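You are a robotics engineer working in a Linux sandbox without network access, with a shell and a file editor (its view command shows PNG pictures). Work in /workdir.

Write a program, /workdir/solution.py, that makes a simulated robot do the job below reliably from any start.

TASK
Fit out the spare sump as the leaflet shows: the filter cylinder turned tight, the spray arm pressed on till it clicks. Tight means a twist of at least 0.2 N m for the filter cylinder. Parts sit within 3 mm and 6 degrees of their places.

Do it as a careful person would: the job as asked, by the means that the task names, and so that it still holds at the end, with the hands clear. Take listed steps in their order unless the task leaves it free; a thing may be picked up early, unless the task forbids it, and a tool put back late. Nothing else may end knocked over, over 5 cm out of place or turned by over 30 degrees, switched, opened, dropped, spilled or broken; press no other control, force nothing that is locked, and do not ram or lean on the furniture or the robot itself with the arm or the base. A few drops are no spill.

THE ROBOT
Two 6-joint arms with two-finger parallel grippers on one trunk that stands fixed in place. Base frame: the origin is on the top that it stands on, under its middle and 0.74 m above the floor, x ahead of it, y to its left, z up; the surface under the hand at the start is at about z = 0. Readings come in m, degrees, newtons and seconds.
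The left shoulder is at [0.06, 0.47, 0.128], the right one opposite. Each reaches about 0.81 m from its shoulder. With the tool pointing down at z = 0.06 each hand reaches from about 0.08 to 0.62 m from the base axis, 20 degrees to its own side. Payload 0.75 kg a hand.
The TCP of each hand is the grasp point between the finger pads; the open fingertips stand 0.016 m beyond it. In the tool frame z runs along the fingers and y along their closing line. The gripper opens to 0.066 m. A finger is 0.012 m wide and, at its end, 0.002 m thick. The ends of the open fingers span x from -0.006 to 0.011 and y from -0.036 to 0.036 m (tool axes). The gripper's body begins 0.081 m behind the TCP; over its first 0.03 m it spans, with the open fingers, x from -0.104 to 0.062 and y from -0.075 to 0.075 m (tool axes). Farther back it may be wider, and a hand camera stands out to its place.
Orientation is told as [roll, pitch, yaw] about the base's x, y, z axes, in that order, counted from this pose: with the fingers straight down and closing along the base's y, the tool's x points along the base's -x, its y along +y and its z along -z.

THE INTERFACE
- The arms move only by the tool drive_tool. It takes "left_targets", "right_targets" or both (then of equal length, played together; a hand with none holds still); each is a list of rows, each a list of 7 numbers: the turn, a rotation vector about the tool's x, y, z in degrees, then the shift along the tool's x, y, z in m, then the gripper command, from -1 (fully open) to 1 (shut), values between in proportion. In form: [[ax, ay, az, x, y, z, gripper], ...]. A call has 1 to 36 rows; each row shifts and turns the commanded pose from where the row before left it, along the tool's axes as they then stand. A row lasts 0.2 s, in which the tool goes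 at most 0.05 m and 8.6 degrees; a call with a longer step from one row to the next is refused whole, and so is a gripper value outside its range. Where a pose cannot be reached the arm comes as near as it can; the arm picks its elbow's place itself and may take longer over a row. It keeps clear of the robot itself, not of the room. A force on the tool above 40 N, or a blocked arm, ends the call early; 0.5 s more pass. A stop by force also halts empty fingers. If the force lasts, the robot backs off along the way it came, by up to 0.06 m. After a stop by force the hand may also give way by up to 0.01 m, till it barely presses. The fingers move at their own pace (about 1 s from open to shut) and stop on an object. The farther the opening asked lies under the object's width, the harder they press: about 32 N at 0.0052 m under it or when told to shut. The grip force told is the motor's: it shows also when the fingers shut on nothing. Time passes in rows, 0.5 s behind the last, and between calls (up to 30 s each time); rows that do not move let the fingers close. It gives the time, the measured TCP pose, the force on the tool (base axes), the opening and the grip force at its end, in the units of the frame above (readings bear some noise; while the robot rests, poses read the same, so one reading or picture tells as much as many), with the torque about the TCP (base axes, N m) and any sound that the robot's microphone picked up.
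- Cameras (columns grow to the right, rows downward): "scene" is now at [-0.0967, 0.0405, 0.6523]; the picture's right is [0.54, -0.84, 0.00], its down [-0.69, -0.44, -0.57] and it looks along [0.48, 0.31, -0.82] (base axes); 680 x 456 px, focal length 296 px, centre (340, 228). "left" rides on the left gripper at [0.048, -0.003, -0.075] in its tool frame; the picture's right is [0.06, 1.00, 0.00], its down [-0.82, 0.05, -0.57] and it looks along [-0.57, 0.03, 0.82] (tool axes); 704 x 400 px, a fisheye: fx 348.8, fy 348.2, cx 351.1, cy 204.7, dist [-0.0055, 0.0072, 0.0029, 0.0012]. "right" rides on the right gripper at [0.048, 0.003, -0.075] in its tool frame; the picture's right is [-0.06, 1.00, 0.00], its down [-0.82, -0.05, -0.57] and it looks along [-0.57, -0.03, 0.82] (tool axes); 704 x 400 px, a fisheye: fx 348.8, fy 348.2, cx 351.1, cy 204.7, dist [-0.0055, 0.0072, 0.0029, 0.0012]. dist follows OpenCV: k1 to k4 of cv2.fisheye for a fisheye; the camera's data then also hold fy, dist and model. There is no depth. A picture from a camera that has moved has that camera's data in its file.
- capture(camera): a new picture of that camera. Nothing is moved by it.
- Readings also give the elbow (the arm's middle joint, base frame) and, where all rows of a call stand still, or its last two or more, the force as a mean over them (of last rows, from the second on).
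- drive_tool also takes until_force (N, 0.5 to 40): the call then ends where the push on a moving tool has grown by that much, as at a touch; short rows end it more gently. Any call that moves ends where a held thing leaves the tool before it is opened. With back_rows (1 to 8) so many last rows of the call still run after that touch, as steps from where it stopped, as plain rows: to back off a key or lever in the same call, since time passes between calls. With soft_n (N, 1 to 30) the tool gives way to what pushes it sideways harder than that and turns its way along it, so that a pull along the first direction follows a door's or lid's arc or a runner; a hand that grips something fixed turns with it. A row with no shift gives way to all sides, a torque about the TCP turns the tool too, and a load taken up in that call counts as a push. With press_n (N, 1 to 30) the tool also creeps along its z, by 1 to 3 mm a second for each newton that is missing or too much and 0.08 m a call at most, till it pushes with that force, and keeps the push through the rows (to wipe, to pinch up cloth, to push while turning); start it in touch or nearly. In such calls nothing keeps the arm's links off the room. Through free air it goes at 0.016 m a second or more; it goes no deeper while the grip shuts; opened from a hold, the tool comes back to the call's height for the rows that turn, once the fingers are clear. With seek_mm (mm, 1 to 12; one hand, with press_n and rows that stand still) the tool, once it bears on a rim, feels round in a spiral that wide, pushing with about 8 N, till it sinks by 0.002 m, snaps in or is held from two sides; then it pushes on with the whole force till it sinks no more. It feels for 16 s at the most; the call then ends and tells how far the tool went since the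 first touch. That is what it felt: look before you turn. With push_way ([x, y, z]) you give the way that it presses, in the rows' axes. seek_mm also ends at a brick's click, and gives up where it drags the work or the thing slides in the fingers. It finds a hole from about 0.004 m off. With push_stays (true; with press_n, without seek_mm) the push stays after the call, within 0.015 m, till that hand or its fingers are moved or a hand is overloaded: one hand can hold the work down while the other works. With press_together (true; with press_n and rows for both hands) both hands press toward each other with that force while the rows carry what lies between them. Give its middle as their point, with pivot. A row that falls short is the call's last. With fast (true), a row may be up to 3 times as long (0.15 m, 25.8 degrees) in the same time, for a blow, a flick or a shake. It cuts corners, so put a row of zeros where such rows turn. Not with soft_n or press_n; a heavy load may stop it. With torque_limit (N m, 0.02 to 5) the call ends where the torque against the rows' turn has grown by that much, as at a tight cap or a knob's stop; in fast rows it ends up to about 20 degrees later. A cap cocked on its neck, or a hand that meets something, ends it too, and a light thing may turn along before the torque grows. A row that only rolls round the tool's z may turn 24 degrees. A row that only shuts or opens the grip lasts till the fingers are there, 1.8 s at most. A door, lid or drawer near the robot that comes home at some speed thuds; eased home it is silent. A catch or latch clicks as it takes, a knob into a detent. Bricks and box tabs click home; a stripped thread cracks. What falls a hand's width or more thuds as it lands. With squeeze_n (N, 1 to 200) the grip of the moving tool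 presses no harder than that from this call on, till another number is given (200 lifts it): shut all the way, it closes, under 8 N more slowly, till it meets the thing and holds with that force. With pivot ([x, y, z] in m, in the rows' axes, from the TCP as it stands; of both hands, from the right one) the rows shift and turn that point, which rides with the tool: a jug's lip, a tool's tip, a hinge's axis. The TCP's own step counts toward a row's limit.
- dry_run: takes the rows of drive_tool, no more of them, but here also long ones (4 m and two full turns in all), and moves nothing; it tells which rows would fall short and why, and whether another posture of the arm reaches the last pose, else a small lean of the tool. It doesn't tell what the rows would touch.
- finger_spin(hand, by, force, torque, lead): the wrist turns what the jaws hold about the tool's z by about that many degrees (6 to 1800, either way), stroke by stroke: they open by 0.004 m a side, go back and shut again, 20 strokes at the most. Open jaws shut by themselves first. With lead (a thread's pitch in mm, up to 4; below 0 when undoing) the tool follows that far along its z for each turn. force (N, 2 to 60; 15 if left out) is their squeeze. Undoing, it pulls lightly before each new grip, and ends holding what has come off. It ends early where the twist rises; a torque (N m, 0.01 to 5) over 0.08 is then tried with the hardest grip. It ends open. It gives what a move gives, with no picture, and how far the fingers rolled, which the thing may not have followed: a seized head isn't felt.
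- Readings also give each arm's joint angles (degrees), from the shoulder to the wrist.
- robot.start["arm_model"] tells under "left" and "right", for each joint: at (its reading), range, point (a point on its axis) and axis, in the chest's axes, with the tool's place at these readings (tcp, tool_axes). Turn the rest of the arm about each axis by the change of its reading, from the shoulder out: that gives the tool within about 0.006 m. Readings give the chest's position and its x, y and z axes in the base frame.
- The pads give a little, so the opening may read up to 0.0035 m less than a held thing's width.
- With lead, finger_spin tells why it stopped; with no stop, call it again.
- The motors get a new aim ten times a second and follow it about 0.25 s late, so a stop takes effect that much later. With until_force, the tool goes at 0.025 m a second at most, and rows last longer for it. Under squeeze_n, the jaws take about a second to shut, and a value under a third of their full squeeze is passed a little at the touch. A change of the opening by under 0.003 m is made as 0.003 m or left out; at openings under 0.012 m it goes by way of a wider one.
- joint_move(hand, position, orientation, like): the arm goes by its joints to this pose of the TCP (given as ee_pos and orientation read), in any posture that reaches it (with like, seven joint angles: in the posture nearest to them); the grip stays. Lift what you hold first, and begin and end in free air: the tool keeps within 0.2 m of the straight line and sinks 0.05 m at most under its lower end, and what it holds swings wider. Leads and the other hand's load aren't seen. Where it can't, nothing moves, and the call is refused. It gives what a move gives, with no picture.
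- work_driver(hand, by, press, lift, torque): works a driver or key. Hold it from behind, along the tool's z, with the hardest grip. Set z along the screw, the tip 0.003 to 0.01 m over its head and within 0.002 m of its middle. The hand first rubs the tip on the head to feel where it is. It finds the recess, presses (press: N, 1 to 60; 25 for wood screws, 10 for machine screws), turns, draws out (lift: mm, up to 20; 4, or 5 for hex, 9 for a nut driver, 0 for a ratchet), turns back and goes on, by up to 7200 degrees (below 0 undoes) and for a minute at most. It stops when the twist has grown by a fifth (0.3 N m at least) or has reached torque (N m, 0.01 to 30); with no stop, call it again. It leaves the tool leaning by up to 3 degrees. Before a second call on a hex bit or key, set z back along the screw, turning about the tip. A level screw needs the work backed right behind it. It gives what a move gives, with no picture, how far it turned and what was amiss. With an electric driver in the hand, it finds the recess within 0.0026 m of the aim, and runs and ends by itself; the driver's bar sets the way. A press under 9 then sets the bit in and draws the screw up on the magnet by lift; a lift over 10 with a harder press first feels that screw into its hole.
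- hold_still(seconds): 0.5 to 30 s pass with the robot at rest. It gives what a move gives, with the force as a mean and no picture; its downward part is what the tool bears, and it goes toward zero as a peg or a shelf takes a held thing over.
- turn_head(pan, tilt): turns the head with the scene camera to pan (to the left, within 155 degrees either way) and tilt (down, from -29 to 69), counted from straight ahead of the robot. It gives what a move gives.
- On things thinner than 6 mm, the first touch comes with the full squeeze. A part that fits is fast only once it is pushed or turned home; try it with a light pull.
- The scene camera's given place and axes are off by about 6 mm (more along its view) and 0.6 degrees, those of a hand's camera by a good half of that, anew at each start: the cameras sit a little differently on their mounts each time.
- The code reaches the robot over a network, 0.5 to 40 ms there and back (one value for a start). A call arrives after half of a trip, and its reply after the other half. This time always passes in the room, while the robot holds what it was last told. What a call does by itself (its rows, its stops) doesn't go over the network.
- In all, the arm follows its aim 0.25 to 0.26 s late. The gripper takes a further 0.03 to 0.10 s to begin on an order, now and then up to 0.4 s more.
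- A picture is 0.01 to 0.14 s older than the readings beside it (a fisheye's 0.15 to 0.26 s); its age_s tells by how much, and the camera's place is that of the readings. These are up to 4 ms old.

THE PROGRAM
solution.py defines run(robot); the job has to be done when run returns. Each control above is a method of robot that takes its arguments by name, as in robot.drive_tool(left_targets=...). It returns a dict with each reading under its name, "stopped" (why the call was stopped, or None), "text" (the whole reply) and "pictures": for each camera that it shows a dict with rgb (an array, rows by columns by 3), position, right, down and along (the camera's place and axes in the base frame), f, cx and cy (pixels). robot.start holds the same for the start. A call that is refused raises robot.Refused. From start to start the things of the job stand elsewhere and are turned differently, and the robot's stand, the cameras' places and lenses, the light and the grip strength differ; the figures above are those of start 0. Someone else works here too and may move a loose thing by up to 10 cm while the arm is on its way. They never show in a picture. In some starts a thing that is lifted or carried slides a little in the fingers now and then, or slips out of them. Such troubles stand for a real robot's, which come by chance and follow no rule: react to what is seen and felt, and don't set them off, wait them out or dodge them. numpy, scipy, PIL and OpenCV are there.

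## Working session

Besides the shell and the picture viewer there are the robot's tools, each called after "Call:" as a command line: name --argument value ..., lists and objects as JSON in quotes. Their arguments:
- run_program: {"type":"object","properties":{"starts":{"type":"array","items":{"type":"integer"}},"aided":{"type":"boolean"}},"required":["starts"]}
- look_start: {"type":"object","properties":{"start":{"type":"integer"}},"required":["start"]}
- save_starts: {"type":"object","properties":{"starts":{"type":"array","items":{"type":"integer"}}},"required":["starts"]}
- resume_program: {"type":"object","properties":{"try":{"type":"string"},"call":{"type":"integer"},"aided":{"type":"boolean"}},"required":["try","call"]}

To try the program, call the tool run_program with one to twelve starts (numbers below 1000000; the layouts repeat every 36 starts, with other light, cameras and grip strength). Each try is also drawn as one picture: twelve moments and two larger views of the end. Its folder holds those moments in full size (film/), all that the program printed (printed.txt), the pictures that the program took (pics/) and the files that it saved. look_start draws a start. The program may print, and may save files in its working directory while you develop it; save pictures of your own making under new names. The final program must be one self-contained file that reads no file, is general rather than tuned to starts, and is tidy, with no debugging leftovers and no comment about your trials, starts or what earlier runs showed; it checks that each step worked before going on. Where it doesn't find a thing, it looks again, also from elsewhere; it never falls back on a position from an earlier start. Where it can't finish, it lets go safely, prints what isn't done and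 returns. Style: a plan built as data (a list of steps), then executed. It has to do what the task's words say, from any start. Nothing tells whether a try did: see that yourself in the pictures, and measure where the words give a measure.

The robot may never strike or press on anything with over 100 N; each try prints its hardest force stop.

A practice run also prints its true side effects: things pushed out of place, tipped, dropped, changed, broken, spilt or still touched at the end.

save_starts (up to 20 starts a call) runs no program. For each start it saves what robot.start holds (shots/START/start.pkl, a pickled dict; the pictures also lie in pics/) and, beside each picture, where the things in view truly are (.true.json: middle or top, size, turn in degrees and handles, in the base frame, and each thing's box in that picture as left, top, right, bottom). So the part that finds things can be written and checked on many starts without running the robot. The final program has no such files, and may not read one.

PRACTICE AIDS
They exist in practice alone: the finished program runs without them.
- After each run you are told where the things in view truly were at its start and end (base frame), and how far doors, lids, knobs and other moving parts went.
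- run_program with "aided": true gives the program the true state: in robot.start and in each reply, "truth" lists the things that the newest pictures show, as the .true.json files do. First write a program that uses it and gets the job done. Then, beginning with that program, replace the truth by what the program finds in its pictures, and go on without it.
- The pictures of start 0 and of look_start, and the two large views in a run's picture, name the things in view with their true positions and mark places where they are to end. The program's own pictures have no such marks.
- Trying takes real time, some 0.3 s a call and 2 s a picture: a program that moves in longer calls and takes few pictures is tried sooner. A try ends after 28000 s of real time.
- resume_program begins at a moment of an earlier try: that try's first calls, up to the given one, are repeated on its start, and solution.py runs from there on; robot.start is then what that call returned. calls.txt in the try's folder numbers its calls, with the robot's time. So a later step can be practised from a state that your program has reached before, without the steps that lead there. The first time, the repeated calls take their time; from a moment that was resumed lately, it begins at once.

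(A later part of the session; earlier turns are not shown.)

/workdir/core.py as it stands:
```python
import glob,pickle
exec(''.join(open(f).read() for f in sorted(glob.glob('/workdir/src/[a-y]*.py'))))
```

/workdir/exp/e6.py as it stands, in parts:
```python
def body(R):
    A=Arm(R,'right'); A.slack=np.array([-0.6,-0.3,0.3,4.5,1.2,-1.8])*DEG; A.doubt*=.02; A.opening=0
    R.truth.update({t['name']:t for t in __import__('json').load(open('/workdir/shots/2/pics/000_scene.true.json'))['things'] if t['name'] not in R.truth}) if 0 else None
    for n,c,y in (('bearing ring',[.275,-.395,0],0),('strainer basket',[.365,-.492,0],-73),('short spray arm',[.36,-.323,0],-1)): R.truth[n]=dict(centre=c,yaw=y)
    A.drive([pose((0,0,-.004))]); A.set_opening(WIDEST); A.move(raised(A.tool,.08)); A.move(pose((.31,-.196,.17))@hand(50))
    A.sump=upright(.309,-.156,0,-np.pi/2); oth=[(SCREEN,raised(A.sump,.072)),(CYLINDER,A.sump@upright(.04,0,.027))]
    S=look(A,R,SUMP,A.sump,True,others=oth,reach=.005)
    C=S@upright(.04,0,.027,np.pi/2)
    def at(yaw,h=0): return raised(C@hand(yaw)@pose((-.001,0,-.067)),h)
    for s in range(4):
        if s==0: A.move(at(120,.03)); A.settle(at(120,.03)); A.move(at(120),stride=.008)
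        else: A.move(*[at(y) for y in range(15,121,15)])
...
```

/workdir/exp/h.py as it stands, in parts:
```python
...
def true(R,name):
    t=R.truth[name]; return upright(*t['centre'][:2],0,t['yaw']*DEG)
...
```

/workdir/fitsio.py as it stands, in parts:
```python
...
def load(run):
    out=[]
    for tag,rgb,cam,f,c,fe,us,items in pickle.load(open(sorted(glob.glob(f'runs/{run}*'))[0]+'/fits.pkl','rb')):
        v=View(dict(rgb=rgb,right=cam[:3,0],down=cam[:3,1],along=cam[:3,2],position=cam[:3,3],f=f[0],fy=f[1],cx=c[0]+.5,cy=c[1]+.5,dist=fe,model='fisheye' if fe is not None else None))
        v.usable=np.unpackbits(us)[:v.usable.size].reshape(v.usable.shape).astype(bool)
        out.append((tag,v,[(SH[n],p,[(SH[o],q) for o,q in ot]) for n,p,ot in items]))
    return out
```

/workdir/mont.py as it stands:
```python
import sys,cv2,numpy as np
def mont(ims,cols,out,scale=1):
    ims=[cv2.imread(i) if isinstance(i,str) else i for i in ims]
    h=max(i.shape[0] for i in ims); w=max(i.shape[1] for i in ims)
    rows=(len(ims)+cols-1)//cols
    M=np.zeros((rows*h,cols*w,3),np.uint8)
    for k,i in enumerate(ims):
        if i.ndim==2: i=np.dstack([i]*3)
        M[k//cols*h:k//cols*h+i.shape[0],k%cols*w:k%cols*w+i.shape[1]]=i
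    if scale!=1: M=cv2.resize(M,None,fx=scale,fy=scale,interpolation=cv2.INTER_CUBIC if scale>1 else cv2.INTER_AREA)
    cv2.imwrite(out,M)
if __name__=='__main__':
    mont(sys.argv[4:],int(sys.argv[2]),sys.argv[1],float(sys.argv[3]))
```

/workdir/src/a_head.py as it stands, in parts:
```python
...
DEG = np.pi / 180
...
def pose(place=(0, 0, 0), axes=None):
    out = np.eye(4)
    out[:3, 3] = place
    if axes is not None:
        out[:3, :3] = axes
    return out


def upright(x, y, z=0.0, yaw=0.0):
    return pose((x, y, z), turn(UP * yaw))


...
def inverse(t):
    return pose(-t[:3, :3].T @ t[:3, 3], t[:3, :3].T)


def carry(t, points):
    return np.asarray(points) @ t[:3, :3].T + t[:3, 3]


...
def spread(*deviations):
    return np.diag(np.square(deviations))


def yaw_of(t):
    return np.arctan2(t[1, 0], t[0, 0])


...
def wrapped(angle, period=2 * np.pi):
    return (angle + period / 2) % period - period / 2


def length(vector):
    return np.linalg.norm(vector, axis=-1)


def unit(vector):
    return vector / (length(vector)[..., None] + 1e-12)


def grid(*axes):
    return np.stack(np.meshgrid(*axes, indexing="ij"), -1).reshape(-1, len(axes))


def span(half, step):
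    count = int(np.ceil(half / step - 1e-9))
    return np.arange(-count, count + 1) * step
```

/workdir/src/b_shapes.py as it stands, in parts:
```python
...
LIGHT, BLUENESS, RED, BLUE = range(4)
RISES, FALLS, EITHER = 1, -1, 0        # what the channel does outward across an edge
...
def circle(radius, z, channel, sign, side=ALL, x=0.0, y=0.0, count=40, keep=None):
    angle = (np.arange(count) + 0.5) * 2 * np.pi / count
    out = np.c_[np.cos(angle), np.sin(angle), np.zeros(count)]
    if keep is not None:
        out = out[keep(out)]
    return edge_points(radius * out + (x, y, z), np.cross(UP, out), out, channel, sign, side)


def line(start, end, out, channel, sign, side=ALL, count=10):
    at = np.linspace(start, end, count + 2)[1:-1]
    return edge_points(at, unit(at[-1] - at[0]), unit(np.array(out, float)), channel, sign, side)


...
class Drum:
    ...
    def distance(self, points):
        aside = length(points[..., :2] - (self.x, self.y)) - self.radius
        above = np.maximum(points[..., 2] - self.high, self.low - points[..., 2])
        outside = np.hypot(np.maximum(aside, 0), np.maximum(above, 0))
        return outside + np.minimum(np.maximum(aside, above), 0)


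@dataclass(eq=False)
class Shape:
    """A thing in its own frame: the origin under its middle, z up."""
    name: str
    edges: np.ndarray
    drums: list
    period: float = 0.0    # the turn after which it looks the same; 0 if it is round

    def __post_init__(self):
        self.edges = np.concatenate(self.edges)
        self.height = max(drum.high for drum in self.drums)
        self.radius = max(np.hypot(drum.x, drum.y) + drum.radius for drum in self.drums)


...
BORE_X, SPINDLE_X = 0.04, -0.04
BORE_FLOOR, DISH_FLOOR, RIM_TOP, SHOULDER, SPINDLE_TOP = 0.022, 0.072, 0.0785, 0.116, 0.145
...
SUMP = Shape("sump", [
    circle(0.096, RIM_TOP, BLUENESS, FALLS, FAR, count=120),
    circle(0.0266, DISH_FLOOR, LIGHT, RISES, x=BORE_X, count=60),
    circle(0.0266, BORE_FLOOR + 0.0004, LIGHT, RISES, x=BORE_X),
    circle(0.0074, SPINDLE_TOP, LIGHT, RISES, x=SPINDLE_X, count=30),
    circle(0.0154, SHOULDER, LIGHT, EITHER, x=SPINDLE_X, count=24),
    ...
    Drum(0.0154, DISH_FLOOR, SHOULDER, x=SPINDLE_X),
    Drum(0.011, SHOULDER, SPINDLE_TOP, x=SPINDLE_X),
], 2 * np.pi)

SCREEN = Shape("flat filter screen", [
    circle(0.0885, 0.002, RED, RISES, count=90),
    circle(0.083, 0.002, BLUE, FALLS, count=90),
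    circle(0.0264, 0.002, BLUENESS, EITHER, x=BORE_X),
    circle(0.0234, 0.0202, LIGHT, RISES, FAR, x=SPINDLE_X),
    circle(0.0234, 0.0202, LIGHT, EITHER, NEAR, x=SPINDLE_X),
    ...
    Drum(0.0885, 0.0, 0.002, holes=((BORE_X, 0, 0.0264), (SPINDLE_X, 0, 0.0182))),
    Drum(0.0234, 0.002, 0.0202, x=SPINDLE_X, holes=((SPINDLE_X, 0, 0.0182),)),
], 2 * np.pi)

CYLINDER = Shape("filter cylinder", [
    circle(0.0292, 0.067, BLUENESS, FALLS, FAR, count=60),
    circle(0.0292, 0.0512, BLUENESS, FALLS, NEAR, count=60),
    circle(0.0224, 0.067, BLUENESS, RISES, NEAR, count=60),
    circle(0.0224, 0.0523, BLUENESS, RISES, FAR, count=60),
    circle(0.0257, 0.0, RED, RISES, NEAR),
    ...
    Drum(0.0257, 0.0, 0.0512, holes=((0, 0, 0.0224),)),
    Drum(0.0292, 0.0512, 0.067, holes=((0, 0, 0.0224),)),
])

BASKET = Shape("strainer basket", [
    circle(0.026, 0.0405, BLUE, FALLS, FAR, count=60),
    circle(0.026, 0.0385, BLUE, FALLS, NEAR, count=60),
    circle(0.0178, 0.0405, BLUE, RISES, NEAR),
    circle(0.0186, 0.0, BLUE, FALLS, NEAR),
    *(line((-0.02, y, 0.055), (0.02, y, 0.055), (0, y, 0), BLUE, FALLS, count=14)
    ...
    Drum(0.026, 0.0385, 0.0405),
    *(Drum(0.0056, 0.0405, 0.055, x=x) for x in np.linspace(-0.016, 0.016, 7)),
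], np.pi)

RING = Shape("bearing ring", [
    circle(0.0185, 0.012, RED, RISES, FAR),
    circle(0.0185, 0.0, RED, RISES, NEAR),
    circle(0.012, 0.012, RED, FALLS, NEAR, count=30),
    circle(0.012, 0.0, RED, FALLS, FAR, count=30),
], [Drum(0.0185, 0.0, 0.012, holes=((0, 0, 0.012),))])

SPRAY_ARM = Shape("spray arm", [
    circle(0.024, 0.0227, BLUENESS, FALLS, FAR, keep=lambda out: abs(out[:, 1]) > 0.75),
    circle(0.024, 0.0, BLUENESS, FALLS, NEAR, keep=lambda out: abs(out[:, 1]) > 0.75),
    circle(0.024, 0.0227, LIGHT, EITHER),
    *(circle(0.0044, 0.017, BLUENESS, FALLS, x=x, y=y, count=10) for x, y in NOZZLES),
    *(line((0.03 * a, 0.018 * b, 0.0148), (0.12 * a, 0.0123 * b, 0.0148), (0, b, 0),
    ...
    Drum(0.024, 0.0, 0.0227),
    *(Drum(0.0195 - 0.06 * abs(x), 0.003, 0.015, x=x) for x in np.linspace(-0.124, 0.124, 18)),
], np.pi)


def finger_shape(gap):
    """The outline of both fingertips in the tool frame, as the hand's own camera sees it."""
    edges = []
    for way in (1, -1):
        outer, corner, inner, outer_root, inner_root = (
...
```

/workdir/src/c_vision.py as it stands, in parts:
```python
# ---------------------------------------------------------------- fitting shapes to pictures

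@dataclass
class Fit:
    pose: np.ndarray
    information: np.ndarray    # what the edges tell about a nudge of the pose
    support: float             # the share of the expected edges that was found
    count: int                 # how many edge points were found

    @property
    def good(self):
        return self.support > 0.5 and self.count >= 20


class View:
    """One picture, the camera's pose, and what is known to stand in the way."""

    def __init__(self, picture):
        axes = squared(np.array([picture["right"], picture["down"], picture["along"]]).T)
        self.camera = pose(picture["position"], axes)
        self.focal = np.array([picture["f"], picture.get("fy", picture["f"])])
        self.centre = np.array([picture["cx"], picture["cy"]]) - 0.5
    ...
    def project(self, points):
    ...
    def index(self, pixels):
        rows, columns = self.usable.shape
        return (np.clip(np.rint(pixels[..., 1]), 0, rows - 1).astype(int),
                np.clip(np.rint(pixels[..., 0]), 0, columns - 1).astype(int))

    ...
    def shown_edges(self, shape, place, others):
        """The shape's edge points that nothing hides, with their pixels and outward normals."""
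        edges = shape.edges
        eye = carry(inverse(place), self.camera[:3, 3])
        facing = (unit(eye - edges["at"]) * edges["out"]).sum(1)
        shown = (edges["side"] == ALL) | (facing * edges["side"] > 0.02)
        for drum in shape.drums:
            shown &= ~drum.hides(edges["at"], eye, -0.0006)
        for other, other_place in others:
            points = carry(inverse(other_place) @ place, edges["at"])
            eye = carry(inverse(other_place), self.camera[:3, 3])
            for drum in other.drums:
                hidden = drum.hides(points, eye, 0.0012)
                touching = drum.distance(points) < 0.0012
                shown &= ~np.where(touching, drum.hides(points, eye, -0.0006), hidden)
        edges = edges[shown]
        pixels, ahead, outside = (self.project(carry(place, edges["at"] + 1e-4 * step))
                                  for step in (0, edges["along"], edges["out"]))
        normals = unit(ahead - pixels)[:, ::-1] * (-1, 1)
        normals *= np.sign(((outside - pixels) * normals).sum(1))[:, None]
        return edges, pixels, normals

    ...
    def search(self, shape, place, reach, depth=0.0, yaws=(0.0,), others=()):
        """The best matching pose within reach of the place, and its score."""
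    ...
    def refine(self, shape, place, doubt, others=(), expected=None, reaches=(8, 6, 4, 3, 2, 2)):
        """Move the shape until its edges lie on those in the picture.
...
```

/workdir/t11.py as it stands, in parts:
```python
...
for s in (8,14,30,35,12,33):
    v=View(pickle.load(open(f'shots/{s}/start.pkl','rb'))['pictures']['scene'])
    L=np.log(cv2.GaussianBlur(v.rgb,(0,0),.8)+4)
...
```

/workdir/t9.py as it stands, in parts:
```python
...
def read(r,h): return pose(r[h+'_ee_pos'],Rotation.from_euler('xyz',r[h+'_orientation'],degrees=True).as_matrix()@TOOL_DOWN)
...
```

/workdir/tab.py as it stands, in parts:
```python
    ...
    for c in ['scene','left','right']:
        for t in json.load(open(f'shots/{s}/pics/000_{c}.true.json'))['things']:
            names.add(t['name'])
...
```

View /workdir/v/a.png

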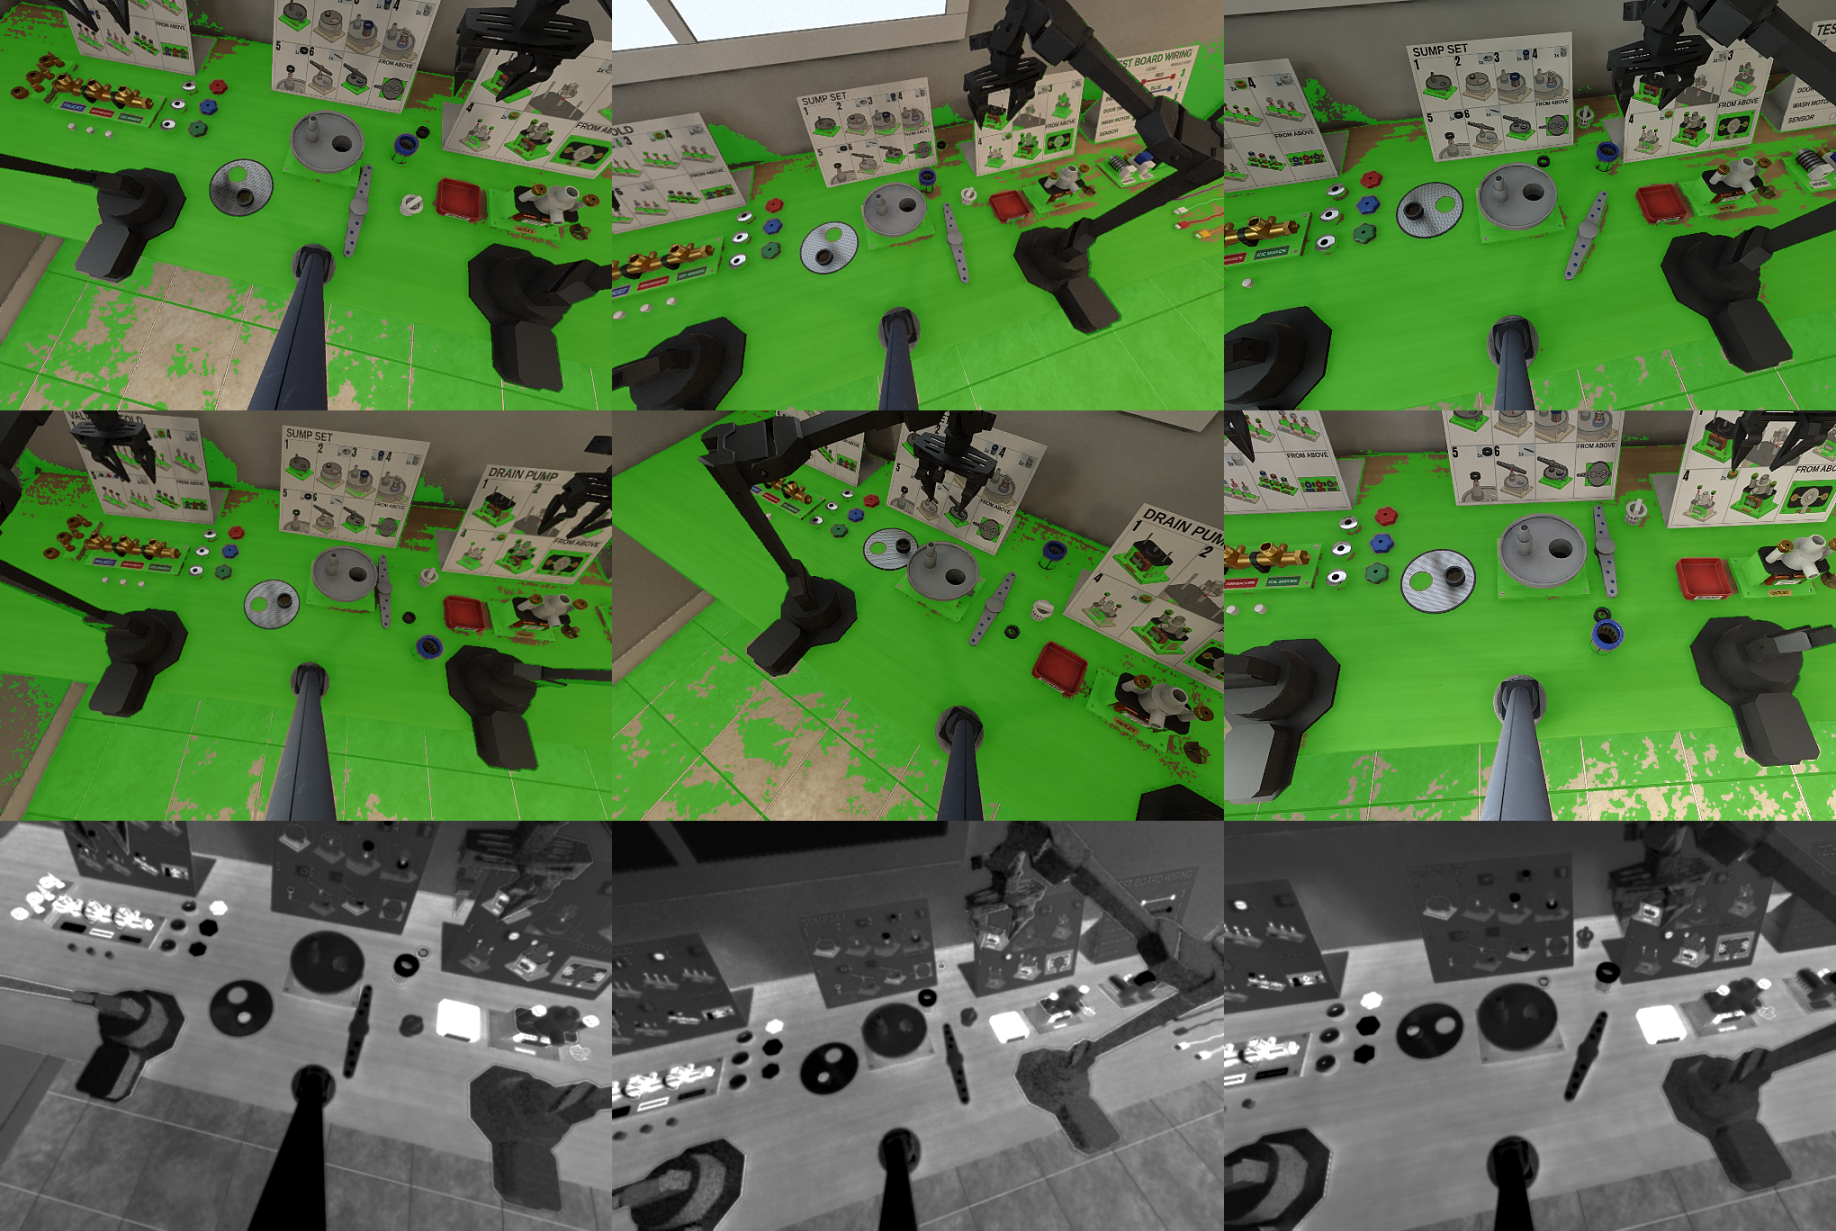

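```bash
cd /workdir && python3 - <<'E'
import re
p='src/b_shapes.py'; t=open(p).read()
t=t.replace('''@dataclass(eq=False)
class Shape:''','''@dataclass
class Tent:
    """A folded card that stands on the table, its ridge along y."""
    half_depth: float
    half_width: float
    high: float

    def hides(self, points, eye, grow):
        return np.zeros(len(points), bool)

    def distance(self, points):
        x, y, z = np.moveaxis(points, -1, 0)
        face = unit(np.array([self.high, self.half_depth]))
        before = np.maximum(face[0] * (abs(x) - self.half_depth) + face[1] * z, z - self.high)
        return beyond_both(before, abs(y) - self.half_width)


@dataclass(eq=False)
class Shape:''')
t=t.replace('''        outside = np.hypot(np.maximum(aside, 0), np.maximum(above, 0))
        return outside + np.minimum(np.maximum(aside, above), 0)
''','''        return beyond_both(aside, above)
''')
t=t.replace('''@dataclass
class Drum:''','''def beyond_both(first, second):
    """The signed distance from a solid, given those from two of its faces that meet squarely."""
    outside = np.hypot(np.maximum(first, 0), np.maximum(second, 0))
    return outside + np.minimum(np.maximum(first, second), 0)


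@dataclass
class Drum:''')
t=t.replace('''    drums: list
    period: float = 0.0    # the turn after which it looks the same; 0 if it is round

    def __post_init__(self):
        self.edges = np.concatenate(self.edges)
        self.height = max(drum.high for drum in self.drums)
        self.radius = max(np.hypot(drum.x, drum.y) + drum.radius for drum in self.drums)
''','''    solids: list
    widest_at: float = 0.0    # the height of its outline as seen from above
    period: float = 0.0       # the turn after which it looks the same; 0 if it is round

    def __post_init__(self):
        self.edges = np.concatenate(self.edges)
        self.height = max(solid.high for solid in self.solids)
        self.radius = length(self.edges["at"][:, :2]).max()

    def distance(self, place, points):
        local = carry(inverse(place), points)
        return np.min([solid.distance(local) for solid in self.solids], 0)
''')
t=t.replace('''    Drum(0.011, SHOULDER, SPINDLE_TOP, x=SPINDLE_X),
], 2 * np.pi)''','''    Drum(0.011, SHOULDER, SPINDLE_TOP, x=SPINDLE_X),
], DISH_FLOOR, 2 * np.pi)''')
t=t.replace('''holes=((SPINDLE_X, 0, 0.0182),)),
], 2 * np.pi)''','''holes=((SPINDLE_X, 0, 0.0182),)),
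], 0.001, 2 * np.pi)''')
t=t.replace('''    Drum(0.0292, 0.0512, 0.067, holes=((0, 0, 0.0224),)),
])''','''    Drum(0.0292, 0.0512, 0.067, holes=((0, 0, 0.0224),)),
], 0.058)''')
t=t.replace('''np.linspace(-0.016, 0.016, 7)),
], np.pi)''','''np.linspace(-0.016, 0.016, 7)),
], 0.039, np.pi)''')
t=t.replace("holes=((0, 0, 0.012),))])","holes=((0, 0, 0.012),))], 0.006)")
t=t.replace('''np.linspace(-0.124, 0.124, 18)),
], np.pi)''','''np.linspace(-0.124, 0.124, 18)),
], 0.012, np.pi)

LEAFLET = Shape("leaflet", [
    line((-0.0965, -0.21, 0), (-0.0965, 0.21, 0), (-1, 0, 0), BLUENESS, FALLS, count=20),
    line((0, -0.21, 0.265), (0, 0.21, 0.265), (0.34, 0, 0.94), LIGHT, FALLS, count=10),
    *(line((-0.0965, y, 0), (0, y, 0.265), (0, y, 0), BLUE, FALLS, count=20) for y in (0.21, -0.21)),
], [Tent(0.0965, 0.21, 0.265)], 0.0, 2 * np.pi)''')
open(p,'w').write(t)
p='src/c_vision.py'; t=open(p).read()
t=t.replace('for drum in shape.drums:\n            shown &= ~drum.','for solid in shape.solids:\n            shown &= ~solid.')
t=t.replace('for drum in other.drums:','for solid in other.solids:').replace('drum.hides','solid.hides').replace('drum.distance','solid.distance')
open(p,'w').write(t)
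E
cat > src/f_survey.py <<'E'
# ---------------------------------------------------------------- the bench from the head camera

CELL = 0.004
MAP_X, MAP_Y = np.arange(-0.1, 0.85, CELL), np.arange(-1.0, 1.0, CELL)


class Survey:
    """One picture of the whole bench: where the table is bare and where things may be."""

    def __init__(self, picture):
        self.view = View(picture)
        red, green, blue = np.moveaxis(np.log(cv2.GaussianBlur(self.view.rgb, (0, 0), 0.8) + 4), 2, 0)
        tints = np.dstack([red - blue, red - 2 * green + blue, green])
        middle = grid(np.arange(0.05, 0.5, 0.01), span(0.35, 0.01), [0])
        wood = np.median(tints[self.view.index(self.view.project(middle))], 0)
        warmth, redness, light = np.moveaxis(tints - wood, 2, 0)
        self.bare = (warmth > -0.17) & (warmth < 0.5) & (abs(redness) < 0.2) & (light > -1.1)

    def from_above(self, mask, height):
        """A mask of the picture, laid out on the map's cells at this height."""
        pixels = self.view.project(grid(MAP_X, MAP_Y, [height]))
        return mask[self.view.index(pixels)].reshape(len(MAP_X), len(MAP_Y))

    def blobs(self, shape, yaws, count):
        """The poses at which the shape's outline best fits something that isn't table."""
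        taken = self.from_above(~self.bare, shape.widest_at).astype(np.float32)
        steps = span(shape.radius + 0.02, CELL)
        around = grid(steps, steps, [shape.widest_at])
        scores = []
        for yaw in yaws:
            distance = shape.distance(upright(0, 0, 0, yaw), around).reshape(len(steps), -1)
            inside, beside = (distance <= 0) & (distance > -0.05), abs(distance - 0.009) < 0.006
            scores.append(cv2.filter2D(taken, -1, inside / inside.sum() - beside / beside.sum()))
        best = np.max(scores, 0)
        peaks = np.argwhere(best == maximum_filter(best, 9))
        peaks = peaks[np.argsort(-best[tuple(peaks.T)])[:count]]
        return [upright(MAP_X[i], MAP_Y[j], 0, yaws[np.argmax([s[i, j] for s in scores])])
                for i, j in peaks]

    def find(self, shape, yaws=None):
        """The shape's likely poses on the table with their scores, the best first."""
        if yaws is None:
            yaws = np.arange(0, shape.period, 5 * DEG) if shape is SPRAY_ARM else [0.0]
            turns = np.arange(0, shape.period, 15 * DEG) if shape.period else [0.0]
        if len(yaws) > 1:
            turns = span(4 * DEG, 2 * DEG)
        found = [self.view.search(shape, place, 0.012, yaws=turns)
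                 for place in self.blobs(shape, yaws, 20)]
        return sorted(found, key=lambda item: -item[1])
E
cat > t12.py <<'E'
exec(open('core.py').read())
import json,time,sys
N={'flat filter screen':SCREEN,'filter cylinder':CYLINDER,'strainer basket':BASKET,'bearing ring':RING,'short spray arm':SPRAY_ARM}
for s in range(int(sys.argv[1]),int(sys.argv[2])):
    t0=time.time(); S=Survey(pickle.load(open(f'shots/{s}/start.pkl','rb'))['pictures']['scene'])
    T={}
    for c in ('scene','left','right'): T.update({t['name']:t for t in json.load(open(f'shots/{s}/pics/000_{c}.true.json'))['things']})
    o=f'{s:2d}'
    f=S.find(SUMP); o+=f' sump {f[0][0][0,3]:.2f} {f[0][0][1,3]:+.2f} {np.degrees(yaw_of(f[0][0])):.0f} {f[0][1]:.2f}/{max(c for p,c in f if length(p[:2,3]-f[0][0][:2,3])>.03):.2f}'
    for n,sh in N.items():
        f=S.find(sh); c=np.array(T[n]['centre'][:2]); ok=[length(p[:2,3]-c)<.03 for p,_ in f]
        r=ok.index(True) if any(ok) else None
        o+=f' |{n.split()[-1][:3]} '+('MISS' if r is None else f"{'#'+str(r) if r else ''}{f[r][1]:.2f}")+f'/{max(sc for (p,sc),k in zip(f,ok) if not k):.2f}'
        if r is not None and sh.period: o+=f" {np.degrees(wrapped(yaw_of(f[r][0])-T[n]['yaw']*DEG,sh.period)):+.0f}"
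    f=S.find(LEAFLET,span(10*DEG,5*DEG)); o+=' L '+' '.join(f'({p[0,3]:.2f},{p[1,3]:.2f}:{c:.2f})' for p,c in f[:4])
    print(o,f'{time.time()-t0:.0f}s',flush=True)
E
python3 t12.py 0 18 > v/o1.txt & python3 t12.py 18 36 > v/o2.txt; wait; cat v/o1.txt v/o2.txt
```

```text
 0 sump 0.32 +0.23 -90 0.86/0.41 |scr 0.88/0.21 +16 |cyl 0.86/0.29 |bas 0.94/0.43 +0 |rin 0.79/0.59 |arm 0.84/0.31 -2 L (0.51,-0.31:0.58) (0.63,0.91:0.48) (0.36,0.26:0.38) (0.38,0.27:0.37) 3s
 1 sump 0.32 -0.07 -90 0.90/0.47 |scr 0.99/0.19 +0 |cyl MISS/0.26 |bas 0.99/0.47 +5 |rin 0.72/0.59 |arm 0.94/0.30 +1 L (0.62,-0.07:0.64) (0.60,0.60:0.55) (0.53,-0.60:0.52) (0.68,-0.94:0.36) 2s
 2 sump 0.32 -0.16 -90 0.95/0.48 |scr 0.79/0.29 +9 |cyl 0.96/0.22 |bas 0.63/0.48 +13 |rin 0.85/0.48 |arm 0.78/0.35 -1 L (0.63,-0.16:0.63) (0.51,-0.68:0.44) (0.64,0.53:0.40) (0.46,-0.62:0.40) 2s
 3 sump 0.33 +0.23 -90 0.86/0.67 |scr 0.67/0.32 -10 |cyl 0.97/0.25 |bas 0.97/0.45 +6 |rin 0.92/0.58 |arm 0.80/0.27 +0 L (0.62,0.20:0.59) (0.52,-0.31:0.55) (0.64,0.92:0.51) (0.40,0.27:0.34) 2s
 4 sump 0.30 -0.07 -90 0.97/0.48 |scr 0.99/0.28 -9 |cyl 0.95/0.28 |bas 0.92/0.44 +2 |rin 0.77/0.55 |arm 0.88/0.29 +0 L (0.59,-0.05:0.45) (0.50,-0.60:0.41) (0.60,0.61:0.41) (0.50,-0.54:0.29) 2s
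 5 sump 0.33 +0.23 -90 0.94/0.39 |scr 0.75/0.18 -6 |cyl 0.99/0.28 |bas 0.97/0.45 -0 |rin 0.88/0.50 |arm 0.86/0.27 -1 L (0.52,-0.31:0.62) (0.62,0.23:0.54) (0.64,0.92:0.45) (0.39,0.36:0.31) 2s
 6 sump 0.33 -0.06 -90 0.90/0.49 |scr 0.94/0.29 +11 |cyl MISS/0.25 |bas 0.96/0.51 -12 |rin 0.68/0.59 |arm 0.80/0.31 -1 L (0.52,-0.59:0.48) (0.64,0.63:0.44) (0.57,-0.85:0.31) (0.84,-0.50:0.30) 2s
 7 sump 0.33 +0.23 -90 0.82/0.57 |scr 0.63/0.28 -8 |cyl 0.98/0.26 |bas 0.95/0.43 +4 |rin MISS/0.62 |arm 0.82/0.32 +0 L (0.62,0.25:0.61) (0.64,0.91:0.53) (0.52,-0.30:0.49) (0.38,0.26:0.39) 2s
 8 sump 0.32 +0.05 -90 0.96/0.47 |scr 0.83/0.29 +11 |cyl 0.98/0.26 |bas 0.95/0.44 -1 |rin 0.77/0.64 |arm 0.95/0.33 +0 L (0.62,0.07:0.70) (0.50,-0.48:0.52) (0.62,0.75:0.50) (0.61,0.05:0.30) 2s
 9 sump 0.31 -0.06 -90 0.91/0.49 |scr 0.86/0.18 -7 |cyl MISS/0.30 |bas 0.95/0.47 -3 |rin MISS/0.61 |arm 0.85/0.30 +1 L (0.61,0.62:0.48) (0.51,-0.60:0.45) (0.62,-0.05:0.41) (0.62,-0.08:0.28) 2s
10 sump 0.33 -0.11 -90 0.95/0.50 |scr 0.78/0.16 +6 |cyl 0.92/0.23 |bas 0.99/0.48 -3 |rin 0.88/0.47 |arm 0.98/0.22 +0 L (0.52,-0.63:0.46) (0.64,0.58:0.38) (0.84,-0.54:0.29) (0.84,-0.54:0.29) 2s
11 sump 0.33 -0.12 -90 0.88/0.42 |scr 0.99/0.28 +2 |cyl 0.97/0.28 |bas 0.97/0.47 +7 |rin 0.81/0.54 |arm 0.92/0.23 -1 L (0.66,0.54:0.49) (0.61,-0.08:0.46) (0.52,-0.64:0.37) (0.19,-0.86:0.36) 2s
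12 sump 0.32 +0.24 -90 0.83/0.44 |scr 0.73/0.30 -4 |cyl 0.97/0.26 |bas 0.99/0.43 +4 |rin 0.86/0.46 |arm 0.92/0.29 +1 L (0.52,-0.30:0.63) (0.61,0.36:0.62) (0.62,0.94:0.46) (0.37,0.27:0.39) 2s
13 sump 0.31 -0.07 -90 0.95/0.58 |scr 0.99/0.24 -1 |cyl 0.93/0.24 |bas 0.97/0.44 +0 |rin 0.84/0.55 |arm 0.78/0.29 +1 L (0.50,-0.59:0.50) (0.60,0.60:0.46) (0.60,-0.06:0.44) (0.50,-0.53:0.32) 2s
14 sump 0.31 -0.06 -90 0.93/0.41 |scr 0.98/0.19 -8 |cyl 0.93/0.26 |bas 0.97/0.42 +3 |rin 0.61/0.58 |arm 0.89/0.26 -0 L (0.61,-0.05:0.49) (0.51,-0.59:0.48) (0.60,0.61:0.40) (0.22,-0.91:0.37) 2s
15 sump 0.31 +0.23 -90 0.94/0.44 |scr 0.95/0.31 -2 |cyl 0.85/0.28 |bas 0.97/0.47 +9 |rin 0.90/0.53 |arm 0.89/0.29 +0 L (0.61,0.23:0.53) (0.60,0.90:0.47) (0.51,-0.30:0.47) (0.60,0.21:0.39) 2s
16 sump 0.33 -0.06 -90 0.96/0.60 |scr 0.94/0.20 -2 |cyl MISS/0.23 |bas 0.76/0.45 +5 |rin 0.89/0.60 |arm 0.97/0.26 +1 L (0.63,0.62:0.40) (0.52,-0.59:0.38) (0.84,0.39:0.31) (0.85,0.27:0.28) 2s
17 sump 0.32 -0.11 -90 0.89/0.50 |scr 0.96/0.25 -1 |cyl 0.87/0.21 |bas MISS/0.46 |rin 0.76/0.49 |arm 0.62/0.34 +1 L (0.51,-0.63:0.50) (0.60,-0.02:0.50) (0.62,0.56:0.42) (0.58,-0.64:0.38) 2s
18 sump 0.33 +0.25 -90 0.95/0.56 |scr 0.84/0.31 +168 |cyl 0.99/0.25 |bas 0.99/0.44 -3 |rin 0.90/0.50 |arm 0.95/0.28 +1 L (0.64,0.24:0.70) (0.52,-0.29:0.61) (0.58,-0.30:0.51) (0.64,0.93:0.45) 2s
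19 sump 0.31 +0.24 -90 0.86/0.43 |scr 0.77/0.26 +7 |cyl 0.98/0.25 |bas 0.95/0.44 -2 |rin 0.78/0.66 |arm 0.86/0.06 +0 L (0.61,0.23:0.59) (0.51,-0.30:0.49) (0.61,0.92:0.36) (0.61,1.01:0.36) 3s
20 sump 0.32 +0.22 -90 0.86/0.41 |scr 0.98/0.33 +3 |cyl 0.98/0.29 |bas 0.95/0.44 -1 |rin 0.88/0.56 |arm 0.87/0.30 +1 L (0.52,-0.30:0.56) (0.62,0.22:0.50) (0.61,0.90:0.42) (0.37,0.26:0.38) 2s
21 sump 0.31 -0.06 -90 0.92/0.42 |scr 0.97/0.20 -3 |cyl 0.92/0.54 |bas 0.96/0.49 +5 |rin 0.77/0.60 |arm 0.67/0.31 -1 L (0.60,-0.06:0.52) (0.61,-0.04:0.52) (0.50,-0.58:0.51) (0.61,0.61:0.47) 2s
22 sump 0.32 -0.16 -90 0.96/0.47 |scr 0.82/0.17 +1 |cyl MISS/0.24 |bas 0.98/0.48 +4 |rin 0.88/0.46 |arm 0.83/0.22 +0 L (0.62,-0.16:0.66) (0.51,-0.69:0.45) (0.62,0.53:0.42) (0.51,-0.64:0.34) 2s
23 sump 0.31 -0.12 -90 0.95/0.47 |scr 0.95/0.23 +6 |cyl 0.95/0.49 |bas 0.97/0.45 +2 |rin 0.83/0.51 |arm 0.86/0.30 -1 L (0.50,-0.65:0.50) (0.60,-0.13:0.49) (0.61,0.54:0.48) (0.50,-0.60:0.34) 3s
24 sump 0.32 -0.07 -90 0.94/0.47 |scr 0.98/0.23 -3 |cyl 0.92/0.24 |bas 0.94/0.46 -1 |rin MISS/0.54 |arm 0.83/0.31 +0 L (0.62,0.61:0.54) (0.60,-0.03:0.50) (0.50,-0.60:0.44) (0.59,-0.05:0.22) 3s
25 sump 0.32 -0.06 -90 0.96/0.46 |scr 0.99/0.19 +1 |cyl 0.97/0.22 |bas 0.99/0.48 +6 |rin 0.93/0.66 |arm 0.89/0.32 +0 L (0.61,0.61:0.54) (0.52,-0.59:0.50) (0.61,-0.01:0.49) (0.62,-0.04:0.32) 2s
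26 sump 0.32 +0.24 -90 0.93/0.47 |scr 0.91/0.27 -0 |cyl 0.99/0.26 |bas 0.98/0.43 +5 |rin MISS/0.53 |arm 0.91/0.29 +0 L (0.62,0.23:0.68) (0.51,-0.30:0.67) (0.62,0.92:0.55) (0.58,-0.31:0.37) 3s
27 sump 0.32 -0.06 -90 0.93/0.48 |scr 0.98/0.24 +3 |cyl 0.95/0.29 |bas MISS/0.47 |rin MISS/0.65 |arm 0.80/0.30 +0 L (0.62,0.62:0.52) (0.62,-0.05:0.49) (0.51,-0.58:0.48) (0.25,-0.90:0.39) 2s
28 sump 0.31 -0.07 -90 0.95/0.46 |scr 0.96/0.28 +7 |cyl 0.93/0.24 |bas 0.98/0.45 +2 |rin 0.85/0.68 |arm 0.80/0.28 +0 L (0.51,-0.59:0.57) (0.61,-0.06:0.49) (0.61,0.61:0.45) (0.38,-0.17:0.25) 2s
29 sump 0.33 +0.24 -90 0.84/0.43 |scr 0.65/0.28 +7 |cyl 0.97/0.28 |bas 0.98/0.47 -2 |rin 0.87/0.53 |arm 0.86/0.34 +1 L (0.63,0.24:0.73) (0.52,-0.30:0.62) (0.63,0.93:0.44) (0.63,0.15:0.32) 2s
30 sump 0.31 -0.07 -90 0.96/0.61 |scr 0.99/0.22 +7 |cyl 0.98/0.24 |bas 0.98/0.47 -6 |rin 0.90/0.63 |arm 0.97/0.28 -1 L (0.61,-0.06:0.56) (0.50,-0.60:0.49) (0.62,0.60:0.39) (0.61,-0.10:0.32) 2s
31 sump 0.32 +0.24 -90 0.84/0.40 |scr 0.82/0.26 -6 |cyl 0.99/0.23 |bas 0.91/0.42 +6 |rin 0.88/0.46 |arm 0.92/0.30 +1 L (0.51,-0.29:0.58) (0.62,0.24:0.52) (0.36,0.25:0.44) (0.62,0.91:0.37) 2s
32 sump 0.33 -0.08 -90 0.96/0.56 |scr 0.96/0.16 -4 |cyl 0.97/0.31 |bas 0.94/0.49 -1 |rin 0.72/0.65 |arm 0.92/0.31 +0 L (0.64,-0.08:0.62) (0.52,-0.62:0.53) (0.64,0.59:0.52) (0.85,0.24:0.29) 2s
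33 sump 0.32 -0.06 -90 0.96/0.56 |scr 0.99/0.22 -2 |cyl 0.99/0.21 |bas 0.98/0.43 +8 |rin MISS/0.56 |arm 0.86/0.21 +1 L (0.52,-0.59:0.52) (0.63,-0.05:0.49) (0.63,0.62:0.45) (0.52,-0.52:0.31) 3s
34 sump 0.31 +0.23 -90 0.83/0.47 |scr 0.82/0.31 -4 |cyl 0.96/0.26 |bas 0.97/0.46 -1 |rin 0.83/0.49 |arm 0.86/0.31 +0 L (0.51,-0.30:0.59) (0.61,0.25:0.54) (0.56,-0.31:0.46) (0.61,0.91:0.45) 2s
35 sump 0.32 -0.06 -90 0.89/0.55 |scr 0.95/0.16 +2 |cyl 0.99/0.27 |bas 0.97/0.47 -5 |rin 0.78/0.60 |arm 0.73/0.33 +1 L (0.61,-0.03:0.57) (0.51,-0.58:0.51) (0.62,0.62:0.44) (0.60,-0.06:0.28) 2s
```

```bash
cd /workdir && cat > t13.py <<'E'
exec(open('core.py').read())
import json,time,sys
from mont import mont
ims=[]
for s,n in [(1,'cyl'),(6,'cyl'),(9,'cyl'),(16,'cyl'),(22,'cyl'),(7,'ring'),(9,'ring'),(24,'ring'),(26,'ring'),(27,'ring'),(33,'ring'),(17,'bask'),(27,'bask'),(14,'ring')]:
    p=pickle.load(open(f'shots/{s}/start.pkl','rb'))['pictures']['scene']; S=Survey(p)
    T={}
    for c in ('scene','left','right'): T.update({t['name']:t for t in json.load(open(f'shots/{s}/pics/000_{c}.true.json'))['things']})
    t=[t for k,t in T.items() if n in k][0]; u,v=S.view.project(t['centre']).astype(int)
    a=cv2.copyMakeBorder(p['rgb'][:,:,::-1],50,50,50,50,0)[v+15:v+85,u+15:u+85]; b=cv2.copyMakeBorder(S.bare.astype(np.uint8)*255,50,50,50,50,0)[v+15:v+85,u+15:u+85]
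    ims.append(np.vstack([a,np.dstack([b]*3)]))
mont(ims,7,'v/a.png',3)
E
python3 t13.py
```

```text
(no output)
```

View /workdir/v/a.png

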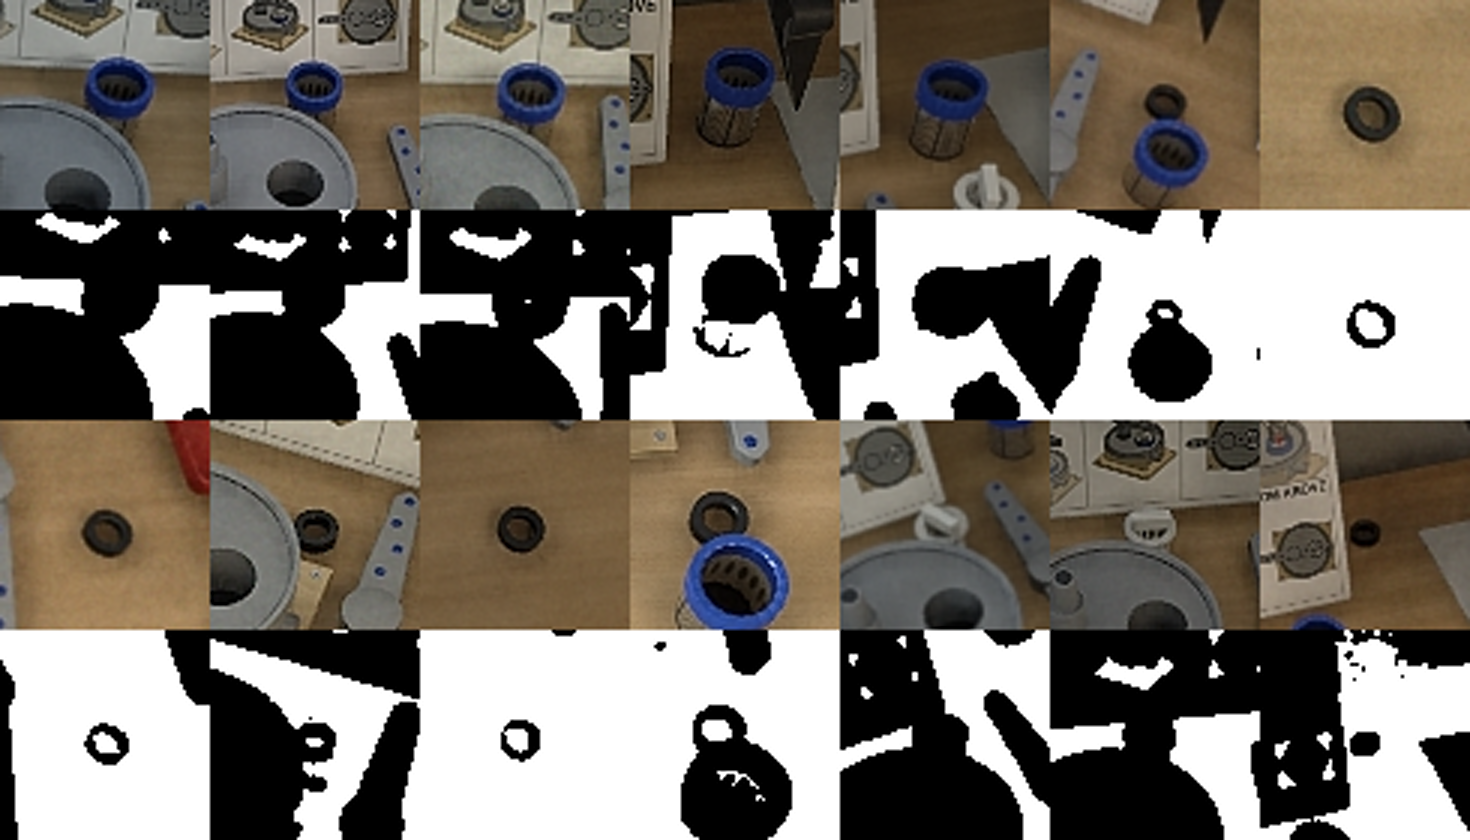

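```bash
cd /workdir && cat > t14.py <<'E'
exec(open('core.py').read())
from mont import mont
ims=[]
for s,L in ((10,[(.619,-.115),(.514,-.655),(.618,.575)]),(6,[(.619,-.065),(.514,-.605),(.618,.625)]),(0,[(.619,.235),(.514,-.305)]),(4,[(.619,-.065),(.514,-.605),(.618,.625)])):
    p=pickle.load(open(f'shots/{s}/start.pkl','rb'))['pictures']['scene']; S=Survey(p); v=S.view
    im=cv2.resize(p['rgb'][:300,:,::-1],None,fx=1.5,fy=1.5,interpolation=cv2.INTER_CUBIC)
    for x,y in L:
        pl,sc=v.search(LEAFLET,upright(x,y),.06,yaws=span(2*DEG,1*DEG))
        f=v.refine(LEAFLET,pl,spread(.01,.01,.006,DEG,DEG,2*DEG),reaches=(4,3,2)); print(s,pl[:2,3].round(3),round(sc,2),f.pose[:3,3].round(3),round(f.support,2))
        for q,col in ((pl,(0,0,255)),(f.pose,(0,255,0))):
            for u,w in (v.shown_edges(LEAFLET,q,())[1]+.5)*1.5: cv2.circle(im,(int(u*4),int(w*4)),5,col,-1,cv2.LINE_AA,2)
    ims.append(im)
mont(ims,2,'v/a.png',1)
E
python3 t14.py
```

```text
10 [ 0.619 -0.074] 0.61 [ 0.617 -0.074 -0.002] 0.56
10 [ 0.518 -0.63 ] 0.45 [ 0.518 -0.629  0.002] 0.46
10 [0.637 0.567] 0.45 [ 0.642  0.57  -0.002] 0.6
6 [ 0.631 -0.053] 0.69 [ 0.628 -0.051 -0.004] 0.67
6 [ 0.519 -0.591] 0.47 [ 0.52  -0.591  0.001] 0.41
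6 [0.633 0.625] 0.45 [ 0.633  0.624 -0.   ] 0.47
0 [0.619 0.224] 0.69 [ 0.622  0.223 -0.003] 0.67
0 [ 0.51  -0.309] 0.58 [ 0.509 -0.312  0.001] 0.74
4 [ 0.594 -0.051] 0.55 [ 0.596 -0.052 -0.001] 0.5
4 [ 0.502 -0.597] 0.42 [ 0.498 -0.597 -0.   ] 0.43
4 [0.605 0.612] 0.42 [ 0.603  0.612 -0.001] 0.66
```

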